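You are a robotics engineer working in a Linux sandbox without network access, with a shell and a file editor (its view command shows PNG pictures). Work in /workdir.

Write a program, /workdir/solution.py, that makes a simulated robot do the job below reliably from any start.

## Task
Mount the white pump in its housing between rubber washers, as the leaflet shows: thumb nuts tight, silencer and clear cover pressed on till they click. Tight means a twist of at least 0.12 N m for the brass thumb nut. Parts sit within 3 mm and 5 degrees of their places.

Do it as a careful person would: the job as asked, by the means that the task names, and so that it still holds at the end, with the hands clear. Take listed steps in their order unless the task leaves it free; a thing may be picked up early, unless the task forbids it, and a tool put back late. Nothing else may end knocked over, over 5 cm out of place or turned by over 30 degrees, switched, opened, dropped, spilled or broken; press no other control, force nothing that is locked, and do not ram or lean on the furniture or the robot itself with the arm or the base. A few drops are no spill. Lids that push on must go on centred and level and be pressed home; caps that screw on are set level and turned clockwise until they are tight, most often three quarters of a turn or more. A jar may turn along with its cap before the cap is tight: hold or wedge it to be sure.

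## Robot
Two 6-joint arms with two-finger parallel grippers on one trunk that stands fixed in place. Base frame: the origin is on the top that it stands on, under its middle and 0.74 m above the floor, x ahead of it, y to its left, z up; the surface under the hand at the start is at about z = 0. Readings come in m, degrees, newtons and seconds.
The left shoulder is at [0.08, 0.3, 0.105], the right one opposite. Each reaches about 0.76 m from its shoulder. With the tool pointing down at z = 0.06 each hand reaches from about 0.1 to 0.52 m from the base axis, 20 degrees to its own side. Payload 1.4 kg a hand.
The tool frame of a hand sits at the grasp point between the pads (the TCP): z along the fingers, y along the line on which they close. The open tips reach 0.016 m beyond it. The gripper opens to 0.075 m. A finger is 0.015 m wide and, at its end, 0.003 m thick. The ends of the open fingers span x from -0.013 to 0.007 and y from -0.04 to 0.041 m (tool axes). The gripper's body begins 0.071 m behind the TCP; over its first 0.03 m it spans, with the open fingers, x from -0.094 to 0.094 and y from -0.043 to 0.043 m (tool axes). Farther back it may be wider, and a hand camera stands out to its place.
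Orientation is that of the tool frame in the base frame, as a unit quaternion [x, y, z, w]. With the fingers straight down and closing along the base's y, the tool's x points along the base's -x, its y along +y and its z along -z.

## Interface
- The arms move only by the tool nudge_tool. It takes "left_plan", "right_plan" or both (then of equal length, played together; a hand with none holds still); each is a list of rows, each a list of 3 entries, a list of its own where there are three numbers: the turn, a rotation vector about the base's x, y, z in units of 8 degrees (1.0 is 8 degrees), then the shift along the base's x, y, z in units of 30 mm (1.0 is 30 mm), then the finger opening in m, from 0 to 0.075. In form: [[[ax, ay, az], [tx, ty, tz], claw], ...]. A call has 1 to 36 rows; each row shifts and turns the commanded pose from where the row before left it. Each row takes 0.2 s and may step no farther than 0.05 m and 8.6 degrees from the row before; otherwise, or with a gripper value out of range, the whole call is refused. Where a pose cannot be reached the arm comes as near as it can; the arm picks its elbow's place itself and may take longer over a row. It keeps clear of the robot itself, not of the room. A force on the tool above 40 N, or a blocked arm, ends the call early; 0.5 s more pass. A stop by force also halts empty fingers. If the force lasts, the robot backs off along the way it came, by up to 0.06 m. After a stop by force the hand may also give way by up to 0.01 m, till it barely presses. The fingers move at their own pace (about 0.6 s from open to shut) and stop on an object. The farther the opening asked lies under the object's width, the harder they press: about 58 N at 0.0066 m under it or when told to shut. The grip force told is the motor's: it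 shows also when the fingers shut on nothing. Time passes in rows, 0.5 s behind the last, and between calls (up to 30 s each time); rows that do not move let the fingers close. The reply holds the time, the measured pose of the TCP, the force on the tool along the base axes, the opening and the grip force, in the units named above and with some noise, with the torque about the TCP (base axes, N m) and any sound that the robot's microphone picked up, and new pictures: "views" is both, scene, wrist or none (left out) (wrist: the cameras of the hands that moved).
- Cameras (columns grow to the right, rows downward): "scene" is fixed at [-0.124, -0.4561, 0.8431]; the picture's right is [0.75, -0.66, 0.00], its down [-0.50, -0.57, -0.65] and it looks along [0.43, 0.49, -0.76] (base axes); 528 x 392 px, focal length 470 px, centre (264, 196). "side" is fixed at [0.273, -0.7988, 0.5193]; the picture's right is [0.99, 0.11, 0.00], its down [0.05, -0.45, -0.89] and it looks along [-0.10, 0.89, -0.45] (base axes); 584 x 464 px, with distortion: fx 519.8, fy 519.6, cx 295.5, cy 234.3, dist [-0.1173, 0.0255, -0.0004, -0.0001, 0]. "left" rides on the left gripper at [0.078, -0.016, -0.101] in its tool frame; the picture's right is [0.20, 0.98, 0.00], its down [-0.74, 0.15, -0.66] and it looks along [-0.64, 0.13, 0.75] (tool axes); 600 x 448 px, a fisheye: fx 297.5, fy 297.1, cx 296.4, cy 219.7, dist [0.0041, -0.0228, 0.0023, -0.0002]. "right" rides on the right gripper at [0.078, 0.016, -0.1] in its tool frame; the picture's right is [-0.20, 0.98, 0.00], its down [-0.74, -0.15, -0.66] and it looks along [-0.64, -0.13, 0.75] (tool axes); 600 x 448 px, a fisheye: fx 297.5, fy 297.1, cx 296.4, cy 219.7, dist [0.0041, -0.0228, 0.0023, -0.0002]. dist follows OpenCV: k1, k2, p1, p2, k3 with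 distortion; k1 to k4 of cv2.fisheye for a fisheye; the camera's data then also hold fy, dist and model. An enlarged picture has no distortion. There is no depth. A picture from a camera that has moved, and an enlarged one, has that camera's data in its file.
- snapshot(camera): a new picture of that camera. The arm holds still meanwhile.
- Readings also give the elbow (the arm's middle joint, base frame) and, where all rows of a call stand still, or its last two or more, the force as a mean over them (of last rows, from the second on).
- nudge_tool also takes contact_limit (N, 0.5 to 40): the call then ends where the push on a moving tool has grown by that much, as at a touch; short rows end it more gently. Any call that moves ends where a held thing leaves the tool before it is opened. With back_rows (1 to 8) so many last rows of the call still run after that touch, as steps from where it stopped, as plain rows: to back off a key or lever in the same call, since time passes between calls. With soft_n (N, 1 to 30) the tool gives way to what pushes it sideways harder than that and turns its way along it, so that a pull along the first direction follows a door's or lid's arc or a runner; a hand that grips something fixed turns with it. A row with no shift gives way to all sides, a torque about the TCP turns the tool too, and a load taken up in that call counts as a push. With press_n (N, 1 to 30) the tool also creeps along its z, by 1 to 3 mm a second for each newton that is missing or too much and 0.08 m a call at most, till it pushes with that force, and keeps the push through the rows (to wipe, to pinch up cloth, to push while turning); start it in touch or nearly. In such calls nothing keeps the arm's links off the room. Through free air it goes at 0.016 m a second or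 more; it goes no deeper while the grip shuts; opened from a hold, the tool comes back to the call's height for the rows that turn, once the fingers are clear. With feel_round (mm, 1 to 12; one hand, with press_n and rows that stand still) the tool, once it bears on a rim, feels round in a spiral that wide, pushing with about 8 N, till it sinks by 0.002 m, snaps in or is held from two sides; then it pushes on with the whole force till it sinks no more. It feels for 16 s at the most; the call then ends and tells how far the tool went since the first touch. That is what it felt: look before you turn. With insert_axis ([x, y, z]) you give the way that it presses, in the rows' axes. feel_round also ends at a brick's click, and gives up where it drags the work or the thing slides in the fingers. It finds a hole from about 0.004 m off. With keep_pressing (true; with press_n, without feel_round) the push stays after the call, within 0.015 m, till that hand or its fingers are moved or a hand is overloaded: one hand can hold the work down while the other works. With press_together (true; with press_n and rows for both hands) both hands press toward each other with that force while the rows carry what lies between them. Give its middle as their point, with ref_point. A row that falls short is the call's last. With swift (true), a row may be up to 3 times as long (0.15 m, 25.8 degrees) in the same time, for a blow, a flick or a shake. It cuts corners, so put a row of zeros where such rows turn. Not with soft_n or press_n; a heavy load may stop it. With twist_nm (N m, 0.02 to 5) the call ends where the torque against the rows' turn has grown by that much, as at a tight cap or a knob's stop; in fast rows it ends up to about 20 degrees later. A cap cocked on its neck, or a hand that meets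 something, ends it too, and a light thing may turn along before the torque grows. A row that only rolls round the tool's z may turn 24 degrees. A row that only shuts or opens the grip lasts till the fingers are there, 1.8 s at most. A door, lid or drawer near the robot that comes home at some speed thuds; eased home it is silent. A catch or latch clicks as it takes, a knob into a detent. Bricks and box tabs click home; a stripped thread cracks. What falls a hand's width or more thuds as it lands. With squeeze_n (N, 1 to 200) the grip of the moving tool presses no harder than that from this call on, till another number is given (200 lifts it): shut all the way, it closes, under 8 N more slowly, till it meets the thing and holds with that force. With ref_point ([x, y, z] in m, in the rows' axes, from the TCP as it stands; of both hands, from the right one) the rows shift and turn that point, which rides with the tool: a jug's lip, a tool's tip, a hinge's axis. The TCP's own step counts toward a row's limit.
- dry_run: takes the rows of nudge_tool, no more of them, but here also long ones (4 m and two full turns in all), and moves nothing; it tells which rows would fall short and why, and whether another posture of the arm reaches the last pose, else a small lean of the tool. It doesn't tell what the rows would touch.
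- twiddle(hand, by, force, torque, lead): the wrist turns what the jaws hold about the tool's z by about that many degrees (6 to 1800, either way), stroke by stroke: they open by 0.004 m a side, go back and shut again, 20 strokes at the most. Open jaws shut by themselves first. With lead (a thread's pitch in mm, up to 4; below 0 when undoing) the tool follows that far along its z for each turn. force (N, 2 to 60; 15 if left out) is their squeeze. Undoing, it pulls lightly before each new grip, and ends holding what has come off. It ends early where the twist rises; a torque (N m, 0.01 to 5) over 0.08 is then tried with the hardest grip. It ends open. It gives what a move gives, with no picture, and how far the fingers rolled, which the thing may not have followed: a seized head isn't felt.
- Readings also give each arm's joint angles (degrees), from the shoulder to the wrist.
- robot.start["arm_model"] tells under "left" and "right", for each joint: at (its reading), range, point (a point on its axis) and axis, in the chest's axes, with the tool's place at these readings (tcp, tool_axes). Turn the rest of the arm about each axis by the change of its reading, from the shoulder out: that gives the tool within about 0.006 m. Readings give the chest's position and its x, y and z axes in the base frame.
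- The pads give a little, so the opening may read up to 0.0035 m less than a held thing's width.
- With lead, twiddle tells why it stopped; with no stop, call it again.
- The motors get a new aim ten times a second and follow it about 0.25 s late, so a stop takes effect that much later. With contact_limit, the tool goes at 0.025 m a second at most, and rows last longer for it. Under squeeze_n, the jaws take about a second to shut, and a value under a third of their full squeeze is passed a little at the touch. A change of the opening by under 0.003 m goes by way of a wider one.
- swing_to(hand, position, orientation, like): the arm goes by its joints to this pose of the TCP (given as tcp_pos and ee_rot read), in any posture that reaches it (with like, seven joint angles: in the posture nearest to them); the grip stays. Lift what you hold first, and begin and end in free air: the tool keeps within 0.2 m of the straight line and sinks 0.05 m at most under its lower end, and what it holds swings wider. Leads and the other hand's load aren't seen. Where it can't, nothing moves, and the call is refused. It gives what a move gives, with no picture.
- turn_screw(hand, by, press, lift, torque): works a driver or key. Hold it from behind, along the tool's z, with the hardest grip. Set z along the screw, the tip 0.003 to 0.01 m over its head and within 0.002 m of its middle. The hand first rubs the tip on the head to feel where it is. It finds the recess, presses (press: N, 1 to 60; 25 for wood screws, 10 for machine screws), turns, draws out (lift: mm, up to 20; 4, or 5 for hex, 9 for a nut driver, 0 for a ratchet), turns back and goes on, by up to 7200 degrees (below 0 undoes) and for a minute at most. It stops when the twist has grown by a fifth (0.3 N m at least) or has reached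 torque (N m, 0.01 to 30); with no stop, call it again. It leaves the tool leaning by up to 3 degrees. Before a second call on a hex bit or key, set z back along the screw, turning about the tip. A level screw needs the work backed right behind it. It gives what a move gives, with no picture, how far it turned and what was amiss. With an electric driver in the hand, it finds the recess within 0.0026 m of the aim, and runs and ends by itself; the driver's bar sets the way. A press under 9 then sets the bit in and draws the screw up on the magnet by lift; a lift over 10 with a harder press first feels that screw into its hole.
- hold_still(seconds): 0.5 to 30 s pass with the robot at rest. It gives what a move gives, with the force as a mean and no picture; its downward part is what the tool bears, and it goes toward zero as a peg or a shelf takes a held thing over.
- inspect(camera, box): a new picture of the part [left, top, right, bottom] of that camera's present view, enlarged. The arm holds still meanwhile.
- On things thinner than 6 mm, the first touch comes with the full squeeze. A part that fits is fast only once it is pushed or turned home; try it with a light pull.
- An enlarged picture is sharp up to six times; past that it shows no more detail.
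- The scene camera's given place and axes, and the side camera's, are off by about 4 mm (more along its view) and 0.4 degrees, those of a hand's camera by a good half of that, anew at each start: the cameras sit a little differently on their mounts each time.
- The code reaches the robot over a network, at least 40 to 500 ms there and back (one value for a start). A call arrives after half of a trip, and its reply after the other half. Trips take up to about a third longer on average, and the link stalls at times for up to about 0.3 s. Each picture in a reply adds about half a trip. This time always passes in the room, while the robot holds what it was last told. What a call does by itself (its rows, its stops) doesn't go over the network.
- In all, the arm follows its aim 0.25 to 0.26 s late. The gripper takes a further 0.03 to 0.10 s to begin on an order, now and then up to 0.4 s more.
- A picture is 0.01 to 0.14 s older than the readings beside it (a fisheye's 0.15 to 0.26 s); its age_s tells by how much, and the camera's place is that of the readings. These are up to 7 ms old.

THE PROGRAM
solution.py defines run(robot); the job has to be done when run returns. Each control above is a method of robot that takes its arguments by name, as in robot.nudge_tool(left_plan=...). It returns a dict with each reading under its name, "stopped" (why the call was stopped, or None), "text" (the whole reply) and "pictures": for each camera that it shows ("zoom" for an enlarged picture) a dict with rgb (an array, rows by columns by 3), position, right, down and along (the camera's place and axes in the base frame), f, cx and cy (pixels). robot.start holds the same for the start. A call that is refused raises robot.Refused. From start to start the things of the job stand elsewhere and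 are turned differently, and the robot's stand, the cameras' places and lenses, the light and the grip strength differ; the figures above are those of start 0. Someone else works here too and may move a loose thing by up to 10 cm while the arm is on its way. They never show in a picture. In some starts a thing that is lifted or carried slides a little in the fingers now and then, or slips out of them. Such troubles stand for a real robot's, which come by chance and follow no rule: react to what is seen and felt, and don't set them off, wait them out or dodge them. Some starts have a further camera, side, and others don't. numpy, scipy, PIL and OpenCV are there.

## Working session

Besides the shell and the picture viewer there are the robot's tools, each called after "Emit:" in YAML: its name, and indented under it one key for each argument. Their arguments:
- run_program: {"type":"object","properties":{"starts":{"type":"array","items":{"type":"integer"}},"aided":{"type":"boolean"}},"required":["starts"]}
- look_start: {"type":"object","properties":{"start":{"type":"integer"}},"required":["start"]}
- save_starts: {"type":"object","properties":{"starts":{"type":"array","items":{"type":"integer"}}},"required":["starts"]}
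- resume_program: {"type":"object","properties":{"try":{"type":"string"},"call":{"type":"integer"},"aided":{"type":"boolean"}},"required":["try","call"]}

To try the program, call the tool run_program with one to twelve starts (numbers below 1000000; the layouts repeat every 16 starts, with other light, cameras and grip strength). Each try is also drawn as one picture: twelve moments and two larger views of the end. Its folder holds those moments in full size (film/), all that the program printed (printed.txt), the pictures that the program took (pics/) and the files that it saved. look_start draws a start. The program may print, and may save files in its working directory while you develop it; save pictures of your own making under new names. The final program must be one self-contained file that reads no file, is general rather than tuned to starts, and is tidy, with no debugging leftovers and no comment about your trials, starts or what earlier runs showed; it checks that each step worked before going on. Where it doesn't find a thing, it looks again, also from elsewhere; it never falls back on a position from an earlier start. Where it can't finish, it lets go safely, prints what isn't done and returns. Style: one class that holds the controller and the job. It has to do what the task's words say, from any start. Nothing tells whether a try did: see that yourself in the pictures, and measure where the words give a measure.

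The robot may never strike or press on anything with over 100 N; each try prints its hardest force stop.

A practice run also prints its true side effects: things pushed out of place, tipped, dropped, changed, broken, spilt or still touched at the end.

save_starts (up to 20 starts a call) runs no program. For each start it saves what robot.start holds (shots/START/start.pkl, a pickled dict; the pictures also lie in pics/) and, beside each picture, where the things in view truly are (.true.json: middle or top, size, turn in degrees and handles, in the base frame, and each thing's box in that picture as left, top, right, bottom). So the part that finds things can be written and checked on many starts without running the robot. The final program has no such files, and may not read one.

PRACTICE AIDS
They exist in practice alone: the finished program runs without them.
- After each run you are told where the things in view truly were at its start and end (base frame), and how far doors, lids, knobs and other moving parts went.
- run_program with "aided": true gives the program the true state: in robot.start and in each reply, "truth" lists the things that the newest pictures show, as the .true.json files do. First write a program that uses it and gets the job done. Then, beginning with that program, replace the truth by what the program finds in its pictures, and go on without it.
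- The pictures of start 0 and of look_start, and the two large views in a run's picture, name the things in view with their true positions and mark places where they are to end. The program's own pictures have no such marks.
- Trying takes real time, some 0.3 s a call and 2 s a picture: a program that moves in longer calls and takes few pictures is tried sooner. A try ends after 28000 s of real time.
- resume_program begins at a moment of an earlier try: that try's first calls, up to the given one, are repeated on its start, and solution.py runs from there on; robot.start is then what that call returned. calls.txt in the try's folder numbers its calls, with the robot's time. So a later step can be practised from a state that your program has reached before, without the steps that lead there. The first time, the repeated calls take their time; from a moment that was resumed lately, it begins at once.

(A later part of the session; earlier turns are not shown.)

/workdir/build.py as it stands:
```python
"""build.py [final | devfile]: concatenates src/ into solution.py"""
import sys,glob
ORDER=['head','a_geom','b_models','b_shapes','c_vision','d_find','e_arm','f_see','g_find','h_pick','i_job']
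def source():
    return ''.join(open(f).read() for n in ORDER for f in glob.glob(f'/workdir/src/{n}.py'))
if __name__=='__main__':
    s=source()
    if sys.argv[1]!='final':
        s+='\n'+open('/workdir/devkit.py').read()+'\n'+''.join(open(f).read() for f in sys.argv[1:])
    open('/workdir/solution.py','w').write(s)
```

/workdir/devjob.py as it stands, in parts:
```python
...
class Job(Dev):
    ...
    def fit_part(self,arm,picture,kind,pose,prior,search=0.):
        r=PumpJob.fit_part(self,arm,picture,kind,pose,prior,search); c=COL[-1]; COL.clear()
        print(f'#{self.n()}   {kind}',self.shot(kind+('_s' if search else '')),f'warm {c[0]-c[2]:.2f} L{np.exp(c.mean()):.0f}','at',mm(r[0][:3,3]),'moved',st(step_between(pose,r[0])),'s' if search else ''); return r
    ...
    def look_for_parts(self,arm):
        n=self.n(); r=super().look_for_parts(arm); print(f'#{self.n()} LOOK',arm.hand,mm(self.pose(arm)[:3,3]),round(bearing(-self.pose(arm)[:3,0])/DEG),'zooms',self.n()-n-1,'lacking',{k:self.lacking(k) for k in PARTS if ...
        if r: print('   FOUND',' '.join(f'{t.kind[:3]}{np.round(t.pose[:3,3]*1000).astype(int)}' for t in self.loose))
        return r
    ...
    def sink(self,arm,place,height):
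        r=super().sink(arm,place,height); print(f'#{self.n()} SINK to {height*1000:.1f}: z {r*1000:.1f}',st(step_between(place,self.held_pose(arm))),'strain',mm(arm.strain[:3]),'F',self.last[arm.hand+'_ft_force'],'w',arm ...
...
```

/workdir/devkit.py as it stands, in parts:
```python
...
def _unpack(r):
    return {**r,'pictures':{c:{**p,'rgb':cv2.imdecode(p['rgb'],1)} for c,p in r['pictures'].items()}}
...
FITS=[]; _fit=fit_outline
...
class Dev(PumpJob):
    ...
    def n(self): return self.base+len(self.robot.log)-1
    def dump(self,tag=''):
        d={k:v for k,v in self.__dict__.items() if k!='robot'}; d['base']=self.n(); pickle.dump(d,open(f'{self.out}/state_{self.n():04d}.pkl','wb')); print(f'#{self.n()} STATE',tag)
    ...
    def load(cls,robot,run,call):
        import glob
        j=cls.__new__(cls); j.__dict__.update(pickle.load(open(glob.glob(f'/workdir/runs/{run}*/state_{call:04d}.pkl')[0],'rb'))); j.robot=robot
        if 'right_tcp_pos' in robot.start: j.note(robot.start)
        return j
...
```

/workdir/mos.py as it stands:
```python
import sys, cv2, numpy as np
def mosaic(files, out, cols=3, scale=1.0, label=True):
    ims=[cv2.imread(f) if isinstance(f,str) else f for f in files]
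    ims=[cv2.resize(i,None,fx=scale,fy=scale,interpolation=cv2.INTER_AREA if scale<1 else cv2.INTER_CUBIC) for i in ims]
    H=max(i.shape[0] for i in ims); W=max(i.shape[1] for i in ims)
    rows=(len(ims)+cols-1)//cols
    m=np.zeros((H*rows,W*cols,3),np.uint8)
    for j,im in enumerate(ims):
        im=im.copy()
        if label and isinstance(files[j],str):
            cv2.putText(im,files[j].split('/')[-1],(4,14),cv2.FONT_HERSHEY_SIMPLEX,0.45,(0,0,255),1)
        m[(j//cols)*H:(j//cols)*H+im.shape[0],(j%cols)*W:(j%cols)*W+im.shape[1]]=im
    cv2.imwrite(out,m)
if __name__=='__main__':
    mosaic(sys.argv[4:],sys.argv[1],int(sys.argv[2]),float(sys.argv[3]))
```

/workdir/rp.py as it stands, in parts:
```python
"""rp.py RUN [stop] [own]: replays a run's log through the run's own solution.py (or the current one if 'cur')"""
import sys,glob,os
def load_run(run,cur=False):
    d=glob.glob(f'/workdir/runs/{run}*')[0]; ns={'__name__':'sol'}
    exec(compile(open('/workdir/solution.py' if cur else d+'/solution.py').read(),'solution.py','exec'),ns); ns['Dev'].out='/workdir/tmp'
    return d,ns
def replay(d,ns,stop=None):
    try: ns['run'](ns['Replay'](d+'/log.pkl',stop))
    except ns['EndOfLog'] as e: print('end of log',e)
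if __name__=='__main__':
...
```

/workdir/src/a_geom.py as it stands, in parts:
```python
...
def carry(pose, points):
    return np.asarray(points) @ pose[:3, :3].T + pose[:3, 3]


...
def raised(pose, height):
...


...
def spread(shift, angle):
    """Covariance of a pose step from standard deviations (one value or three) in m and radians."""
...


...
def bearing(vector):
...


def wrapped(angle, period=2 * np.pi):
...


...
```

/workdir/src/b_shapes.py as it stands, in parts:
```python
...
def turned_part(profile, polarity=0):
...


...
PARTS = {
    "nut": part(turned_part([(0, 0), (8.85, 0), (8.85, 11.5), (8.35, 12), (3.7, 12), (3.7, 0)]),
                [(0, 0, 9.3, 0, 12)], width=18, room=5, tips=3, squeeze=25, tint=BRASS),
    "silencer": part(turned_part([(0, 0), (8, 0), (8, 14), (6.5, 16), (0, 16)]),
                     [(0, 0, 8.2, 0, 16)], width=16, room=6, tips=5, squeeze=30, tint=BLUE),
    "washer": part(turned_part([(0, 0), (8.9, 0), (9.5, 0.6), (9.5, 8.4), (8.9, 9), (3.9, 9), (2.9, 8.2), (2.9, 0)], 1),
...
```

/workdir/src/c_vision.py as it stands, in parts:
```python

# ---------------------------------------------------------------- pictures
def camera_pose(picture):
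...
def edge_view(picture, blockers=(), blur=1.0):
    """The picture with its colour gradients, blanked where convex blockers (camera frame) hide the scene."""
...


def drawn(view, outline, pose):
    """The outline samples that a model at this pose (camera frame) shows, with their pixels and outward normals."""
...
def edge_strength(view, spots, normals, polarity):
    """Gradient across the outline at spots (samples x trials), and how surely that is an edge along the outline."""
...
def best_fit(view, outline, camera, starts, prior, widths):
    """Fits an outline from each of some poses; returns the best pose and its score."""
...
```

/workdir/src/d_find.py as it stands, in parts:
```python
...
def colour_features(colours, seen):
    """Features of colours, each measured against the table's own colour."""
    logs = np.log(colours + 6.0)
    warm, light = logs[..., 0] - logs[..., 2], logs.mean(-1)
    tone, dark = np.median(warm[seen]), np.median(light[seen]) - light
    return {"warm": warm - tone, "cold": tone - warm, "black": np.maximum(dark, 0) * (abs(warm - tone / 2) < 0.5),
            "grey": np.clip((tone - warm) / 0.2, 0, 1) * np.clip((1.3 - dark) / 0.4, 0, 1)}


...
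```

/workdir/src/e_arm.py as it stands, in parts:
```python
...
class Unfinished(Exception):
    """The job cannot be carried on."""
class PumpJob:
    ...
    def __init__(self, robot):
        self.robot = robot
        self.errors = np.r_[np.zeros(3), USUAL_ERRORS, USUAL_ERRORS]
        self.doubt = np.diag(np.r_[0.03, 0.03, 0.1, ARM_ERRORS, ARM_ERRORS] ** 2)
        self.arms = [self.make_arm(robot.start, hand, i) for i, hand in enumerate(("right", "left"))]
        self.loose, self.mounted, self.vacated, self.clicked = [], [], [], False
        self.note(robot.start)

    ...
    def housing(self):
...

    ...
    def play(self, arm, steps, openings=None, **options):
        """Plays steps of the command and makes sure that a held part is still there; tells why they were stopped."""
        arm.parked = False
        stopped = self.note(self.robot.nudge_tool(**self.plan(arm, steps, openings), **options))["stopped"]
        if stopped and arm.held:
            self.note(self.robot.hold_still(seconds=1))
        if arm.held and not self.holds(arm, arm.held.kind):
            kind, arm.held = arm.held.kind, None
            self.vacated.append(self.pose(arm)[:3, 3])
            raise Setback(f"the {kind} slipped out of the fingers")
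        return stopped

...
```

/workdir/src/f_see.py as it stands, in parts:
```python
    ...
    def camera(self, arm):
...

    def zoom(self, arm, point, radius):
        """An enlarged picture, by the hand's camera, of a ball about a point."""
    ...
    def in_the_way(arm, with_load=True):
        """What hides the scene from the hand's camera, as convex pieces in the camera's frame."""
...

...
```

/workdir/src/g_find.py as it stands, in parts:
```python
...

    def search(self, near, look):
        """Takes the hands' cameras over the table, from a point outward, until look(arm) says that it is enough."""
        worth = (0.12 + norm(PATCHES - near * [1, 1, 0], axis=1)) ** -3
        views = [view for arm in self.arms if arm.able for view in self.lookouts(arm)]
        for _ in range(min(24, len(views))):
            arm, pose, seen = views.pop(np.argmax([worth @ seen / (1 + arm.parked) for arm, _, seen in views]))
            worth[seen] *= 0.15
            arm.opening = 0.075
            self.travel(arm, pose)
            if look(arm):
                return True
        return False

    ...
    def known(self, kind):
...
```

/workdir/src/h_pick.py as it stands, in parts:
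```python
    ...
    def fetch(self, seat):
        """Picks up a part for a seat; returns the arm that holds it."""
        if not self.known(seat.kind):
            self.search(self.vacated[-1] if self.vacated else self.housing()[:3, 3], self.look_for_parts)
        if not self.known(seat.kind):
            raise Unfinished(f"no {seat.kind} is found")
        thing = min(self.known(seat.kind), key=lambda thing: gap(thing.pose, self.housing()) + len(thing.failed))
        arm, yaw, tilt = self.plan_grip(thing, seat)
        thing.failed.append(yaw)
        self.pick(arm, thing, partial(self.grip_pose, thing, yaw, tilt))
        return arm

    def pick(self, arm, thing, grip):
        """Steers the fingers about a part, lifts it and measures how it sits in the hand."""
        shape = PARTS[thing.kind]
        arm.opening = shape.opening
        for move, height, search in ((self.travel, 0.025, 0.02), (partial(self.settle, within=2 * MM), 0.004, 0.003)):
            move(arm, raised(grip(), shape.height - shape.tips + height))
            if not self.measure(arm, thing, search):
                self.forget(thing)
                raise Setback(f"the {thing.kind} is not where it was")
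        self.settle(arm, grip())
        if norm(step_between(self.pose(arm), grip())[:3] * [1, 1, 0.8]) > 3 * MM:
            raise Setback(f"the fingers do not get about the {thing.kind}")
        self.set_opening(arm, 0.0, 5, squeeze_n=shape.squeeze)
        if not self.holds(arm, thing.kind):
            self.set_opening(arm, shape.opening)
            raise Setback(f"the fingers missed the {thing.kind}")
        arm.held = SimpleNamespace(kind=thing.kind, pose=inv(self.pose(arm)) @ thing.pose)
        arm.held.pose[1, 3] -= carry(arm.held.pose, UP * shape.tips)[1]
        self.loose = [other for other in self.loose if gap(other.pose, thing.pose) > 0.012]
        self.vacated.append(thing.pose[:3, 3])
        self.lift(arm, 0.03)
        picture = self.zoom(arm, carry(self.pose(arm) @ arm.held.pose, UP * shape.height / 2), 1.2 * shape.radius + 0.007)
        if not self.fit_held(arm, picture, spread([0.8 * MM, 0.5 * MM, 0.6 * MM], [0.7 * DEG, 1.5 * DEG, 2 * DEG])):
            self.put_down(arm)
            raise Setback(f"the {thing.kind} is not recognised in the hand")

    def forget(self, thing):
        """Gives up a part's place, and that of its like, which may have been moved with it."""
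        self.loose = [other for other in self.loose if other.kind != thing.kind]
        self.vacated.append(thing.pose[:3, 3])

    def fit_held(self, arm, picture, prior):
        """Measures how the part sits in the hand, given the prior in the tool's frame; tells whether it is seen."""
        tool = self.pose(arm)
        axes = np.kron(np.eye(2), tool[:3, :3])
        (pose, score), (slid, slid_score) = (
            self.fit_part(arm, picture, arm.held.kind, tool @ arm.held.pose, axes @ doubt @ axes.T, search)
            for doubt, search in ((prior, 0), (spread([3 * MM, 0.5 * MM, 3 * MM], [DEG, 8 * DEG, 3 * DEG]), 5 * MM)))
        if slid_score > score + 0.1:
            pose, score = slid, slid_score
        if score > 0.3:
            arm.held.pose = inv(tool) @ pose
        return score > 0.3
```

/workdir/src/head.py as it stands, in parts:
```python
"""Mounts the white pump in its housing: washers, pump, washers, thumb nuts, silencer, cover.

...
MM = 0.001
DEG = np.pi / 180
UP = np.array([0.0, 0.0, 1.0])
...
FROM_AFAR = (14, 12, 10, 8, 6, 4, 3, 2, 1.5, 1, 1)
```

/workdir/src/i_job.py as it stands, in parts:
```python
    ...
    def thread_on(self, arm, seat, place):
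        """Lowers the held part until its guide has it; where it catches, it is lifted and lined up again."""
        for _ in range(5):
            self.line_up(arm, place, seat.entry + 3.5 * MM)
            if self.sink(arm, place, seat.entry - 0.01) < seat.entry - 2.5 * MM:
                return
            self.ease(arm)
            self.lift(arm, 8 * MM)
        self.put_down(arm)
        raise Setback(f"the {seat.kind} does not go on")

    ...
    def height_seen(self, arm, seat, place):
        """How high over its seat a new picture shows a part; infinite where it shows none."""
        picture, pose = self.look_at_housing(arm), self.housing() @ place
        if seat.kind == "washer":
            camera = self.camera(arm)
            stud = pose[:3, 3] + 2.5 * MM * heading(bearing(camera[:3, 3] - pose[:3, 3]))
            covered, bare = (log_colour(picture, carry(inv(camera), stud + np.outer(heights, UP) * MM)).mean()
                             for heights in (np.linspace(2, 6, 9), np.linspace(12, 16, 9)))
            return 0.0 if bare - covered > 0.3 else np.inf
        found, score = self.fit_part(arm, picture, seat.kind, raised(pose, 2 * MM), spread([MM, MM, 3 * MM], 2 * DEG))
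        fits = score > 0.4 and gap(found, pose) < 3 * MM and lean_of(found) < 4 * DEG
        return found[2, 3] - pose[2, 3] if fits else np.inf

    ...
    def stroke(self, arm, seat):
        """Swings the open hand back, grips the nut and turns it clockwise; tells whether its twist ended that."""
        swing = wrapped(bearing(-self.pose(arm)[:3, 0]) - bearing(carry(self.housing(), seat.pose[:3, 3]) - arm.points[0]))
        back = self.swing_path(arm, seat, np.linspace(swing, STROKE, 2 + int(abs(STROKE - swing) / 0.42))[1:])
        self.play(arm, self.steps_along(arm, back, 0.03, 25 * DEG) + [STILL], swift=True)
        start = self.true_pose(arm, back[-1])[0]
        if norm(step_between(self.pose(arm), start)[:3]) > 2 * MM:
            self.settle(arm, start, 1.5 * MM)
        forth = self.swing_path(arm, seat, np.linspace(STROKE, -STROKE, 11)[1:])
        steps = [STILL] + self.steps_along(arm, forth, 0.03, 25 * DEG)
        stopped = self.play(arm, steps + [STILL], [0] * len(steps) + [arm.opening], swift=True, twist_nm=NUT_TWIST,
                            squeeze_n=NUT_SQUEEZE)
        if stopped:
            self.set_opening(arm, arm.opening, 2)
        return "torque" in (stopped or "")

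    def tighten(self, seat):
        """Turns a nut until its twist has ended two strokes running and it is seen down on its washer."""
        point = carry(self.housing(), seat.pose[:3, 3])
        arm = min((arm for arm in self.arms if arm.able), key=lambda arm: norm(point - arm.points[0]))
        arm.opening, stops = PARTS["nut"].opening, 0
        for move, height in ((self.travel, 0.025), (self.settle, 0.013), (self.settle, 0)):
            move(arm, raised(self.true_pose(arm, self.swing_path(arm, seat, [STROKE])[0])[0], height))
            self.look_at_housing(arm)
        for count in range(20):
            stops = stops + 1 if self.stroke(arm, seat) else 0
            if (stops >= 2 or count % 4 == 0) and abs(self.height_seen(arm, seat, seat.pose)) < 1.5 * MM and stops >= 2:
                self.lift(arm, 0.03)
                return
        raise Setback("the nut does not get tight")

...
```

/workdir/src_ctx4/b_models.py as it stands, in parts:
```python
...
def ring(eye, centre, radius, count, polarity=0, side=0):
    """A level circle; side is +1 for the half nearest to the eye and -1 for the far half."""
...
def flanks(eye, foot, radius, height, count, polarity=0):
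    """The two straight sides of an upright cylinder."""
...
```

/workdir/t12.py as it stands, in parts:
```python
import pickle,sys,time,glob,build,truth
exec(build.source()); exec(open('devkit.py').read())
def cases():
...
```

View /workdir/tmp/m.png

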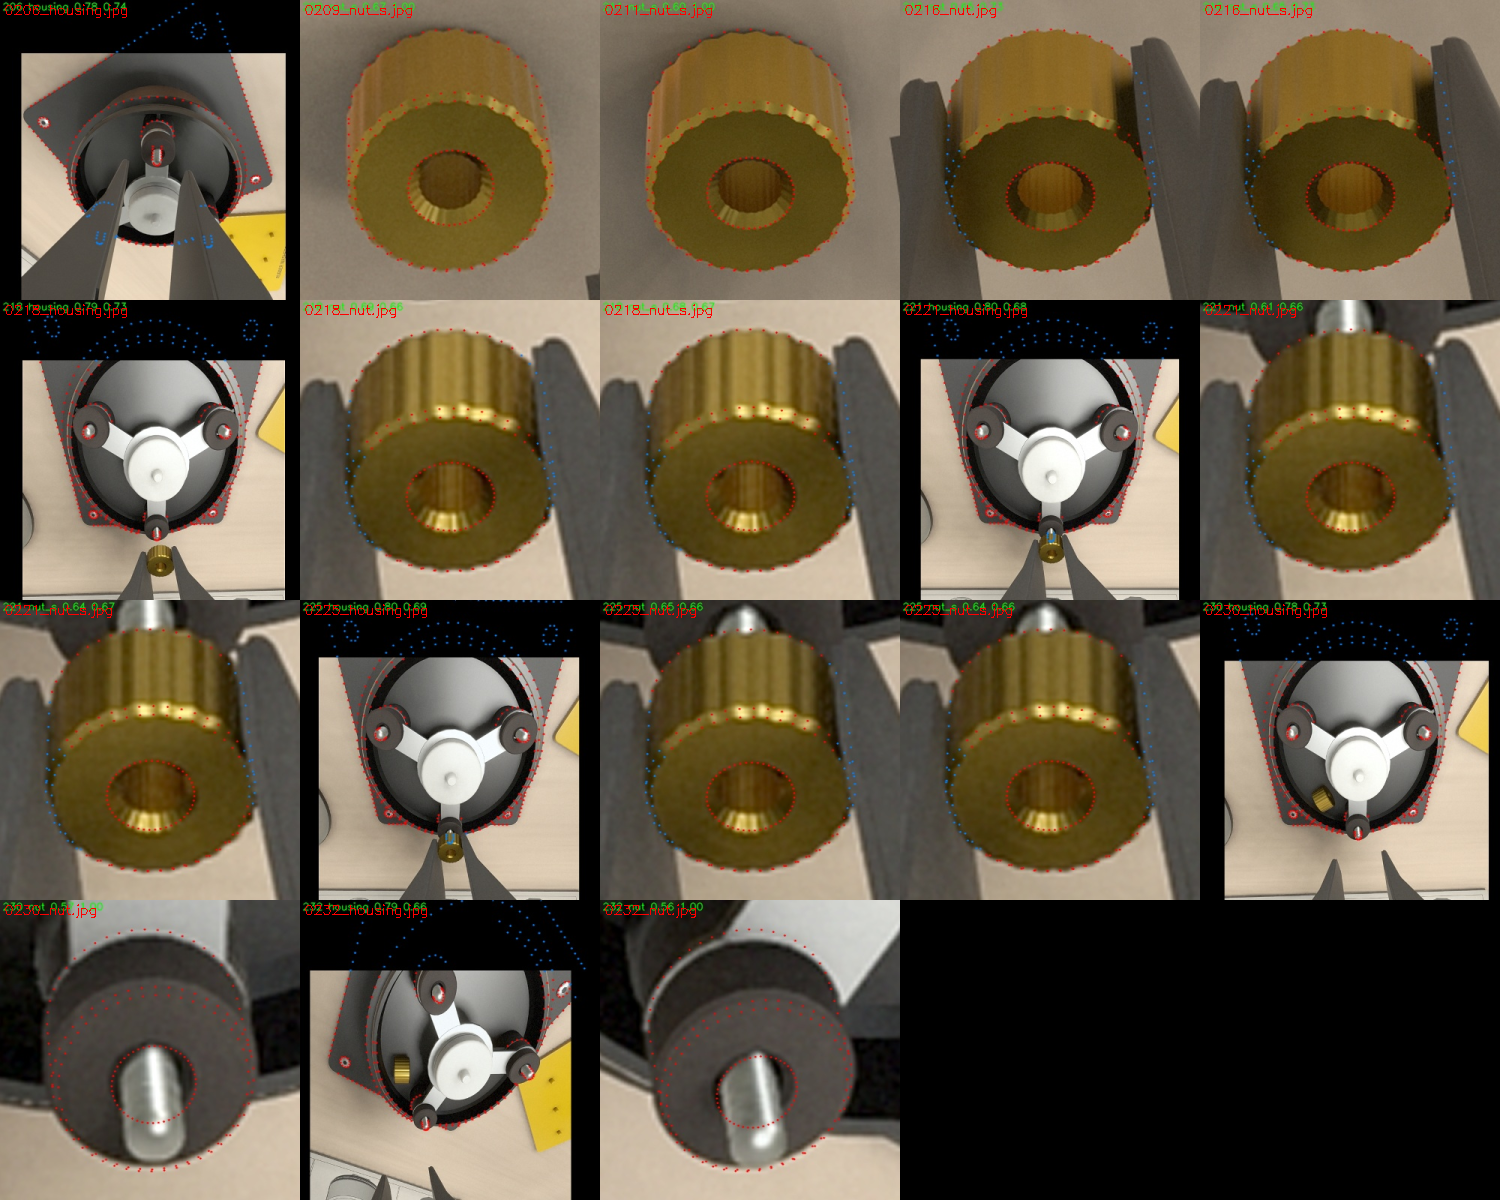

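```bash
cd /workdir; cat > t13.py <<'E'
import rp,sys,pickle,numpy as np,io,contextlib
out=[]
for run in ('014','015','016','018'):
    d,ns=rp.load_run(run); P=ns['PumpJob']; old=P.fit_part
    def hook(s,arm,picture,kind,pose,*a,old=old,ns=ns,**k):
        r=old(s,arm,picture,kind,pose,*a,**k); H=np.linalg.inv(s.housing())
        if not (out and out[-1]['n']==s.n() and out[-1]['run']==run): out.append(dict(run=run,n=s.n(),kind=kind,pic=ns['_pack']({'pictures':{'z':picture}}),cam=H@s.camera(arm),bl=s.in_the_way(arm,False),pose=H@r[0],start=H@pose,score=r[1],held=arm.held is not None))
        return r
    P.fit_part=hook; ns['Dev'].dump=lambda *a:None; ns['Dev'].shot=lambda s,t:ns['FITS'].clear()
    with contextlib.redirect_stdout(io.StringIO()): rp.replay(d,ns,365 if run=='018' else None)
    print(run,len(out))
pickle.dump(out,open('tmp/partfits.pkl','wb'))
for o in out:
    if o['kind']=='nut' and not o['held'] and o['pose'][2,3]>.07 and o['score']>.5: print(o['run'],o['n'],np.round(o['pose'][:3,3]*1000,1),round(o['score'],2))
E
time python t13.py 2>&1 | tail -60
```

```text
Traceback (most recent call last):
  File "solution.py", line 926, in run
    taken = [(x, y, radius + 3 * MM, bottom, top) for x, y, radius, bottom, top in taken]
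    ^^^^^^
  File "solution.py", line 984, in main
    def plan_grip(self, thing, seat):
    
  File "solution.py", line 966, in nut_look
    entry = self.housing() @ at_height(seat.pose, self.clear_height() + 4 * MM)
                                             ^^^^^^^^^^^^^^^^^^
TypeError: 'int' object is not subscriptable
Traceback (most recent call last):
  File "solution.py", line 932, in run
  File "solution.py", line 1001, in main
    least, best = cost + at_seat[key], (arm, yaw, tilt)
     ^^^^^^^^^^^^^^^^^^^^^^
  File "solution.py", line 972, in nut_look
    return np.inf, min(turns, key=lambda angle: abs(wrapped(angle - straight)))
                                             ^^^^^^^^^^^^^^^^^^
TypeError: 'int' object is not subscriptable
Traceback (most recent call last):
  File "solution.py", line 963, in run
  File "solution.py", line 1026, in main
    arm.opening = shape.opening
    
TypeError: 'int' object is not subscriptable
014 1
015 2
016 7
018 111
014 213 [-22.2 -36.7  83.5] 0.75
015 281 [-22.4 -36.4  80.3] 0.69
018 259 [43.4  0.  83.1] 0.6
018 363 [-21.7  37.2  85.5] 0.73
real	0m54.469s
user	0m54.308s
sys	0m3.329s
```

```bash
cd /workdir; sed -i "s/    P.fit_part=hook;/    R=ns['Replay']; ga=R.__getattr__\n    def ga2(s,name,ga=ga):\n        f=ga(s,name)\n        def call(**kw):\n            r=f(**kw); s.log[-1]=(name,kw,r); return r\n        return call\n    R.__getattr__=ga2\n    P.fit_part=hook;/" t13.py; sed -i 's/s.log\[-1\]=(name,kw,r)/s.log[-1]=(name,kw,{k:v for k,v in r.items() if k!="pictures"})/' t13.py; time python t13.py 2>&1 | tail -60
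```

```text
014 10
015 22
016 57
018 161
014 213 [-22.2 -36.7  83.5] 0.75
014 220 [-22.4 -36.6  84.3] 0.71
014 227 [-22.6 -36.5  83.8] 0.67
014 235 [-22.5 -36.5  83.5] 0.75
014 241 [-22.4 -36.5  82.9] 0.67
014 249 [-22.4 -36.5  82.5] 0.74
014 257 [-22.3 -36.7  82.2] 0.69
014 263 [-22.5 -36.4  81.5] 0.67
014 271 [-22.5 -36.5  81.2] 0.69
014 278 [-21.9 -37.7  79.3] 0.67
015 281 [-22.4 -36.4  80.3] 0.69
015 283 [-21.5 -38.   78.8] 0.65
015 286 [-21.8 -36.9  79.8] 0.71
015 289 [-20.5 -37.2  79.1] 0.68
015 294 [-22.2 -36.   78.7] 0.67
015 298 [-21.8 -35.9  78.4] 0.66
015 303 [-21.3 -36.3  78.5] 0.68
015 307 [-21.9 -36.1  78.6] 0.68
015 312 [-22.  -36.6  79.3] 0.67
015 317 [-21.  -36.9  79.1] 0.66
015 321 [-21.5 -36.3  78.8] 0.69
015 325 [-21.7 -36.1  78.6] 0.66
016 309 [43.  -0.5 83.5] 0.74
016 319 [43.1 -0.6 81.7] 0.68
016 329 [43.1 -0.  80.3] 0.65
016 335 [43.5 -0.1 78.7] 0.62
016 340 [42.9  0.9 79.4] 0.68
016 391 [-21.6  39.4  72.5] 0.66
016 401 [-21.4  39.   71.7] 0.64
018 259 [43.4  0.  83.1] 0.6
018 363 [-21.7  37.2  85.5] 0.73
real	1m7.629s
user	1m6.948s
sys	0m3.737s
```

```bash
cd /workdir; cat > t14.py <<'E'
import pickle,build
exec(build.source()); exec(open('devkit.py').read())
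D=pickle.load(open('tmp/partfits.pkl','rb'))
def groups(eye):
    g={}
    g['foot near']=ring(eye,0*UP,8.85*MM,96,0,1); g['foot near'][:,10]*=(g['foot near'][:,6:8]@eye[:2]/norm(eye[:2])>.7)
    g['flanks']=flanks(eye,UP*MM,8.85*MM,10*MM,12)
    g['top far']=ring(eye,11.5*MM*UP,8.85*MM,96,0,-1); g['top far'][:,10]*=(g['top far'][:,6:8]@eye[:2]/norm(eye[:2])<-.7)
    g['face near']=ring(eye,12*MM*UP,8.35*MM,96,0,1); g['face near'][:,10]*=(g['face near'][:,6:8]@eye[:2]/norm(eye[:2])>.7)
    for n,s in(('sink near',1),('sink far',-1)):
        g[n]=ring(eye,12*MM*UP,3.7*MM,48,0,s); g[n][:,10]*=(s*g[n][:,6:8]@eye[:2]/norm(eye[:2])>.6)
    g['sink sides']=ring(eye,12*MM*UP,3.7*MM,48); g['sink sides'][:,10]*=(abs(g['sink sides'][:,6:8]@eye[:2]/norm(eye[:2]))<.5)
    return g
def res(o,pose):
    v=edge_view(_unpack(o['pic'])['pictures']['z'],o['bl']); T=inv(o['cam'])@pose; px=v['f']/T[2,3]*MM; out={}
    for n in groups(np.ones(3)):
        rows,sp,nr=drawn(v,lambda e:groups(e)[n],T); off=np.linspace(-.8,.8,81)
        s=edge_strength(v,sp[:,None]+(off*px)[:,None]*nr[:,None],nr,rows[:,9])[0]; ok=s.max(1)>.05
        out[n]=np.mean(off[s.argmax(1)][ok]) if ok.sum()>3 else np.nan
    return out,px,np.degrees(np.arccos(inv(T)[2,3]/norm(T[:3,3])))
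for name,sel in (('seated',[o for o in D if o['kind']=='nut' and not o['held'] and abs(o['pose'][2,3]-.079)<.001 and o['score']>.5]),
                 ('loose',[o for o in D if o['kind']=='nut' and not o['held'] and o['pose'][2,3]<.01 and o['score']>.45]),
                 ('held',[o for o in D if o['kind']=='nut' and o['held'] and o['score']>.45])):
    R=[]
    for o in sel:
        pose=o['pose'].copy(); eye=o['cam'][:3,3]; z0=pose[2,3]
        if name!='held':
            z=.0792 if name=='seated' else 0; c=pose[:3,3]+UP*.006; pose[:3,3]=eye+(c-eye)*(eye[2]-z-.006)/(eye[2]-c[2])-UP*.006
        r,px,ang=res(o,pose); R.append(list(r.values())); print(name,o['run'],o['n'],f'{px:.1f}px/mm {ang:.0f}deg z{z0*1000:.1f}',np.round(R[-1],2))
    print(name,dict(zip(r,np.round(np.nanmean(R,0),2))))
E
python t14.py 2>&1 | sed 's/np.float64//g'
```

```text
seated 014 278 3.3px/mm 33deg z79.3 [ 0.13 -0.42 -0.01  0.25 -0.1   0.14 -0.24]
seated 015 283 3.2px/mm 34deg z78.8 [-0.   -0.22 -0.1   0.34 -0.13 -0.03 -0.5 ]
seated 015 286 3.7px/mm 34deg z79.8 [ 0.03  0.17  0.08 -0.04 -0.2   0.01 -0.37]
seated 015 289 4.2px/mm 33deg z79.1 [-0.15  0.25 -0.04  0.1  -0.04  0.03 -0.14]
seated 015 294 4.3px/mm 34deg z78.7 [-0.13 -0.15 -0.12 -0.03 -0.14  0.01 -0.44]
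seated 015 298 4.2px/mm 34deg z78.4 [-0.17 -0.12 -0.17 -0.03 -0.12 -0.   -0.38]
seated 015 303 4.3px/mm 34deg z78.5 [-0.2  -0.24 -0.2  -0.04 -0.15 -0.02 -0.26]
seated 015 307 4.2px/mm 34deg z78.6 [-0.16 -0.12 -0.2   0.   -0.1  -0.05 -0.52]
seated 015 312 4.1px/mm 34deg z79.3 [-0.12  0.11  0.03  0.09 -0.08 -0.08 -0.32]
seated 015 317 4.2px/mm 33deg z79.1 [-0.07  0.04 -0.02 -0.06 -0.13 -0.03 -0.41]
seated 015 321 4.3px/mm 33deg z78.8 [-0.15 -0.09 -0.22 -0.04 -0.35 -0.   -0.32]
seated 015 325 4.3px/mm 34deg z78.6 [-0.16 -0.26 -0.2  -0.05 -0.18  0.02 -0.15]
seated 016 335 3.4px/mm 35deg z78.7 [-0.06 -0.27 -0.12  0.34 -0.3  -0.01 -0.64]
seated 016 340 3.9px/mm 33deg z79.4 [-0.08 -0.14 -0.14 -0.04 -0.23 -0.03 -0.42]
seated {'foot near': (-0.09), 'flanks': (-0.1), 'top far': (-0.1), 'face near': (0.06), 'sink near': (-0.16), 'sink far': (-0.0), 'sink sides': (-0.37)}
loose 016 291 9.0px/mm 28deg z0.7 [-0.09 -0.2   0.01  0.03  0.02  0.05 -0.32]
loose 016 293 14.8px/mm 32deg z1.4 [-0.11  0.05 -0.05 -0.01 -0.25  0.12 -0.01]
loose 016 342 9.0px/mm 29deg z1.3 [-0.19 -0.13  0.02 -0.03 -0.    0.12 -0.26]
loose 016 346 13.2px/mm 29deg z1.4 [-0.18 -0.12  0.05 -0.01  0.03  0.11 -0.19]
loose 018 26 7.4px/mm 43deg z2.0 [ 0.11  0.04  0.08 -0.04 -0.06  0.14 -0.18]
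loose 018 27 6.8px/mm 48deg z2.7 [ 0.09  0.09  0.14 -0.04 -0.12  0.18 -0.31]
loose 018 28 7.9px/mm 24deg z2.3 [ 0.12 -0.07  0.08  0.77  0.   -0.01  0.06]
loose 018 209 7.9px/mm 29deg z0.4 [-0.01 -0.24 -0.06 -0.05  0.    0.08 -0.23]
loose 018 211 14.9px/mm 33deg z1.3 [-0.15  0.02  0.01  0.   -0.16  0.08 -0.04]
loose 018 243 7.9px/mm 31deg z1.8 [-0.1   0.    0.09  0.16 -0.02  0.13 -0.21]
loose 018 245 14.8px/mm 35deg z1.1 [-0.24  0.06  0.03 -0.04 -0.03  0.05 -0.31]
loose 018 268 9.2px/mm 19deg z1.2 [ 0.07 -0.17 -0.02  0.22  0.01  0.04  0.04]
loose 018 310 4.7px/mm 55deg z0.4 [-0.37 -0.01  0.14 -0.13 -0.18  0.04 -0.18]
loose 018 322 4.6px/mm 58deg z0.3 [-0.07 -0.02  0.12 -0.13 -0.1   0.09 -0.26]
loose 018 343 4.0px/mm 44deg z0.5 [-0.5   0.04  0.01 -0.13 -0.17  0.06 -0.06]
loose 018 346 7.9px/mm 29deg z1.6 [-0.15 -0.33  0.09 -0.02 -0.05  0.11 -0.36]
loose 018 348 14.8px/mm 32deg z0.8 [-0.21 -0.19 -0.06 -0.01 -0.33  0.12 -0.03]
loose {'foot near': (-0.12), 'flanks': (-0.07), 'top far': (0.04), 'face near': (0.03), 'sink near': (-0.08), 'sink far': (0.09), 'sink sides': (-0.17)}
held 016 297 15.8px/mm 33deg z27.1 [-0.08 -0.72 -0.09  0.04 -0.31  0.02 -0.11]
held 016 299 3.4px/mm 33deg z106.2 [ 0.14   nan -0.09 -0.02  0.11  0.11 -0.31]
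held 016 303 3.3px/mm 33deg z91.4 [ 0.01   nan -0.1   0.23  0.08  0.09 -0.26]
held 018 216 15.7px/mm 36deg z27.4 [-0.07 -0.73 -0.1   0.06 -0.24  0.02 -0.05]
held 018 218 3.4px/mm 36deg z109.4 [-0.14   nan -0.12  0.01 -0.23  0.03 -0.32]
held 018 221 3.2px/mm 36deg z92.5 [-0.15   nan -0.08  0.3   0.12  0.06 -0.25]
held 018 225 3.2px/mm 36deg z91.7 [ 0.     nan -0.07  0.19  0.12  0.06 -0.09]
held 018 249 15.8px/mm 38deg z28.3 [-0.17 -0.77 -0.08  0.06 -0.19 -0.03 -0.04]
held 018 251 3.4px/mm 38deg z106.0 [-0.12   nan -0.15  0.05 -0.18  0.08 -0.24]
held 018 254 3.3px/mm 38deg z91.9 [-0.07   nan -0.12 -0.01 -0.15 -0.13 -0.16]
held 018 353 15.7px/mm 34deg z27.3 [-0.12 -0.78 -0.09  0.01 -0.33 -0.04 -0.1 ]
held 018 355 4.2px/mm 34deg z108.1 [ 0.05   nan -0.06  0.16 -0.32  0.01 -0.42]
held 018 358 4.0px/mm 34deg z92.0 [ 0.12   nan  0.    0.26 -0.03  0.01 -0.45]
held {'foot near': (-0.04), 'flanks': (-0.75), 'top far': (-0.09), 'face near': (0.1), 'sink near': (-0.12), 'sink far': (0.02), 'sink sides': (-0.21)}
```

```bash
cd /workdir; cat > t15.py <<'E'
import pickle,build,sys
exec(build.source()); exec(open('devkit.py').read())
D=pickle.load(open('tmp/partfits.pkl','rb'))
def go(kind,outline,tag):
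    res={}
    for o in D:
        if o['kind']!=kind or o['score']<.45: continue
        z=o['pose'][2,3]; pic=_unpack(o['pic'])['pictures']['z']; px=pic['f']/(inv(o['cam'])@o['pose'])[2,3]*MM
        name='held close' if o['held'] and px>8 else 'held far' if o['held'] else 'seated' if abs(z-.079)<.001 else 'loose close' if z<.01 and px>12 else 'loose' if z<.01 and px>7 else None
        if not name: continue
        p,s=best_fit(edge_view(pic,o['bl']),outline,o['cam'],[o['pose']],spread(5*MM,.3*DEG),FROM_AFAR[6:]); FITS.clear()
        res.setdefault(name,[]).append(((p[2,3]-(.0792 if name=='seated' else o['start'][2,3] if o['held'] else 0))*1000,s))
    print(tag,' | '.join(f'{k}: {np.mean(v,0)[0]:+.2f}+-{np.std(v,0)[0]:.2f} s{np.mean(v,0)[1]:.2f} n{len(v)}' for k,v in sorted(res.items())))
go('nut',PARTS['nut'].outline,'old')
for r,c,b in ((8.9,.5,3.7),(8.85,.5,3.7),(8.9,.5,3.6),(8.85,.3,3.65),(8.85,.5,3.6)):
    go('nut',turned_part([(0,0),(r-c,0),(r,c),(r,11.5),(r-.5,12),(b,12),(b,0)]),(r,c,b))
go('washer',PARTS['washer'].outline,'washer'); go('silencer',PARTS['silencer'].outline,'sil')
E
python t15.py
```

```text
old held close: -1.38+-0.09 s0.59 n4 | held far: -0.80+-0.40 s0.65 n9 | loose: +1.56+-0.69 s0.68 n8 | loose close: +1.15+-0.37 s0.58 n5 | seated: -0.60+-0.42 s0.67 n14
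(8.9, 0.5, 3.7) held close: -0.88+-0.28 s0.61 n4 | held far: -0.26+-0.39 s0.65 n9 | loose: +0.75+-0.62 s0.67 n8 | loose close: +0.78+-0.48 s0.58 n5 | seated: -0.40+-0.40 s0.67 n14
(8.85, 0.5, 3.7) held close: -0.46+-0.30 s0.62 n4 | held far: +0.14+-0.39 s0.65 n9 | loose: +1.63+-0.72 s0.67 n8 | loose close: +1.40+-0.58 s0.59 n5 | seated: +0.06+-0.38 s0.66 n14
(8.9, 0.5, 3.6) held close: -0.97+-0.14 s0.53 n4 | held far: -0.13+-0.43 s0.66 n9 | loose: +1.06+-0.69 s0.65 n8 | loose close: +0.66+-0.60 s0.54 n5 | seated: -0.31+-0.41 s0.67 n14
(8.85, 0.3, 3.65) held close: -0.65+-0.14 s0.58 n4 | held far: -0.18+-0.42 s0.65 n9 | loose: +2.10+-0.93 s0.67 n8 | loose close: +1.52+-0.52 s0.57 n5 | seated: -0.15+-0.40 s0.67 n14
(8.85, 0.5, 3.6) held close: -0.37+-0.06 s0.54 n4 | held far: +0.27+-0.43 s0.66 n9 | loose: +1.98+-0.78 s0.66 n8 | loose close: +1.30+-0.62 s0.55 n5 | seated: +0.18+-0.39 s0.67 n14
washer held close: -0.06+-0.21 s0.64 n6 | held far: -0.89+-0.35 s0.63 n12 | loose: +5.29+-0.92 s0.75 n8 | loose close: +5.00+-0.81 s0.66 n6
sil held close: -0.57+-0.00 s0.77 n1 | held far: -5.28+-3.88 s0.69 n3 | loose: +2.46+-0.00 s0.77 n1 | loose close: +2.18+-0.00 s0.76 n1
```

```bash
cd /workdir; cat > ed.py <<'E'
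def sub(path,old,new):
    path=path if '.' in path else __import__('glob').glob(f'/workdir/src/{path}*.py')[0]
    s=open(path).read(); assert s.count(old)==1,(path,s.count(old),old); open(path,'w').write(s.replace(old,new))
def between(path,a,b,new):
    path=path if '.' in path else __import__('glob').glob(f'/workdir/src/{path}*.py')[0]
    s=open(path).read(); i=s.index(a); j=s.index(b,i) if b else len(s); open(path,'w').write(s[:i]+new+s[j:])
E
python - <<'E'
from ed import *
sub('b_shapes','[(0, 0), (8.85, 0), (8.85, 11.5)','[(0, 0), (8.35, 0), (8.85, 0.5), (8.85, 11.5)')
sub('d_find','''    return {"warm": warm - tone, "cold": tone - warm, "black": np.maximum(dark, 0) * (abs(warm - tone / 2) < 0.5),
''','''    return {"warm": np.minimum(warm - tone, 0.7), "cold": tone - warm,
            "black": np.maximum(dark, 0) * (abs(warm - tone / 2) < 0.5),
''')
sub('g_find','def search(self, near, look):','def search(self, near, look, most=24):')
sub('g_find','min(24, len(views))','min(most, len(views))')
sub('i_job','''            if self.sink(arm, place, seat.entry - 0.01) < seat.entry - 2.5 * MM:
''','''            if any(self.sink(arm, place, seat.entry - depth) < seat.entry - 4 * MM for depth in (0.01, 0.007)):
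''')
sub('i_job','spread([MM, MM, 3 * MM], 2 * DEG))','spread(MM * np.array([0.6, 0.6, 3]), 2 * DEG))')
sub('i_job','''        found, score = self.fit_part(arm, picture, seat.kind, raised(pose, 2 * MM), spread(MM * np.array([0.6, 0.6, 3]), 2 * DEG))
''','''        prior = spread([0.6 * MM, 0.6 * MM, 3 * MM], 2 * DEG)
        found, score = self.fit_part(arm, picture, seat.kind, raised(pose, 2 * MM), prior)
''')
sub('i_job','seat.pose)) < 1.5 * MM and stops','seat.pose)) < 2 * MM and stops')
sub('i_job','''        swing = wrapped(bearing(-self.pose(arm)[:3, 0]) - bearing(carry(self.housing(), seat.pose[:3, 3]) - arm.points[0]))
''','''        ahead = bearing(carry(self.housing(), seat.pose[:3, 3]) - arm.points[0])
        swing = wrapped(bearing(-self.pose(arm)[:3, 0]) - ahead)
''')
between('h_pick','''        if not self.known(seat.kind):
            self.search''','''        thing = min(''','''        if self.missed is not None:
            self.search(self.missed, self.look_for_parts, most=4)
            self.missed = None
        if not (self.known(seat.kind) or self.search(
                self.housing()[:3, 3], lambda arm: self.look_for_parts(arm) or self.known(seat.kind))):
            raise Unfinished(f"no {seat.kind} is found")
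''')
sub('h_pick','''                self.forget(thing)
''','''                self.loose, self.missed = [other for other in self.loose if other is not thing], thing.pose[:3, 3]
''')
between('h_pick','    def forget(','    def fit_held','')
sub('h_pick','''        picture = self.zoom(arm, carry(self.pose(arm) @ arm.held.pose, UP * shape.height / 2), 1.2 * shape.radius + 0.007)
''','''        middle = carry(self.pose(arm) @ arm.held.pose, UP * shape.height / 2)
        picture = self.zoom(arm, middle, 1.2 * shape.radius + 7 * MM)
''')
sub('e_arm','''            kind, arm.held = arm.held.kind, None
            self.vacated.append(self.pose(arm)[:3, 3])
''','''            kind, arm.held, self.missed = arm.held.kind, None, self.pose(arm)[:3, 3]
''')
sub('e_arm','''        self.loose, self.mounted, self.vacated, self.clicked = [], [], [], False
''','''        self.loose, self.mounted, self.vacated = [], [], []
        self.missed, self.clicked = None, False
''')
sub('devjob.py',"    index=0\n","    index=0; missed=None\n")
E
python t12.py | tail -6; echo "018 206" > resume.txt; python build.py devjob.py; grep -n "^206\|^ *206" runs/018*/calls.txt; sed -n 200,210p runs/018*/calls.txt | cut -c1-150
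```

```text
nut true [0.34, 0.36, 0.41, 0.55, 0.55, 0.56, 0.57, 0.58, 0.6, 0.6, 0.6, 0.62, 0.64] 13 false [0.54, 0.51, 0.49, 0.4, 0.4, 0.37, 0.3, 0.24, 0.23, 0.21, 0.2] 11 missed 0
silencer true [1.09, 1.11, 1.13, 1.16, 1.2] 5 false [1.86, 1.55, 1.55, 1.11, 1.0, 0.96, 0.89, 0.87, 0.8, 0.74, 0.64, 0.61, 0.5, 0.47] 15 missed 0
washer true [0.7, 0.7, 0.71, 0.71, 0.72, 0.76, 0.76, 0.78, 0.79, 0.81, 0.82, 0.83, 0.83, 0.86] 25 false [1.03, 0.82, 0.7, 0.68, 0.57, 0.56, 0.53, 0.51, 0.48, 0.48, 0.48, 0.46, 0.46, 0.44] 21 missed 0
cover true [0.35, 0.4, 0.46, 0.48, 0.53, 0.54, 0.59, 0.69, 0.72, 0.75, 0.75, 0.79, 0.8, 0.82] 19 false [0.9, 0.82, 0.82, 0.82, 0.79, 0.76, 0.74, 0.73, 0.7, 0.7, 0.69, 0.68, 0.65, 0.63] 107 missed 0
pump true [0.5, 0.64, 0.7, 0.71, 0.76, 0.86, 0.88, 0.89, 0.89, 0.9, 0.92, 0.93, 0.93, 0.93] 25 false [0.99, 0.98, 0.97, 0.97, 0.96, 0.93, 0.91, 0.91, 0.9, 0.89, 0.89, 0.89, 0.87, 0.84] 49 missed 0
housing true [0.72, 0.77, 0.83, 0.88, 0.98, 1.06, 1.07, 1.1, 1.14, 1.23, 1.28, 1.29, 1.33, 1.43] 17 false [0.65, 0.53, 0.51] 3 missed 1
206:206 360.6 s inspect
200 351.2 s inspect
201 353.7 s nudge_tool
202 355.4 s nudge_tool
203 356.8 s nudge_tool
204 358.4 s nudge_tool
205 360.2 s nudge_tool
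206 360.6 s inspect
207 366.7 s nudge_tool
208 373.8 s nudge_tool
209 374.2 s inspect
210 376.0 s nudge_tool
```

```bash
cd /workdir && ls && cat resume.txt && wc -l src/*.py && ls runs | tail -5
```

```text
__pycache__
ba.py
build.py
devjob.py
devkit.py
dv.py
ed.py
fit0.py
kin.py
lg.sh
lib.py
mos.py
pics
resume.txt
rp.py
runs
shots
solution.py
src
src_ctx4
start0
t1.py
t10.py
t11.py
t12.py
t13.py
t14.py
t15.py
t2.py
t3.py
t4.py
t5.py
t6.py
t7.py
t8.py
t9.py
tmp
truth.py
x1.py
x2.py
x3.py
x4.py
x5.py
x6.py
x7.py
x8.py
x9.py
xlib.py
xnut.py
018 206
   85 src/a_geom.py
   60 src/b_models.py
  147 src/b_shapes.py
  151 src/c_vision.py
   61 src/d_find.py
  224 src/e_arm.py
  127 src/f_see.py
   70 src/g_find.py
  119 src/h_pick.py
   20 src/head.py
  205 src/i_job.py
 1269 total
014_start0
015_start0
016_start0
017_start3
018_start0
```

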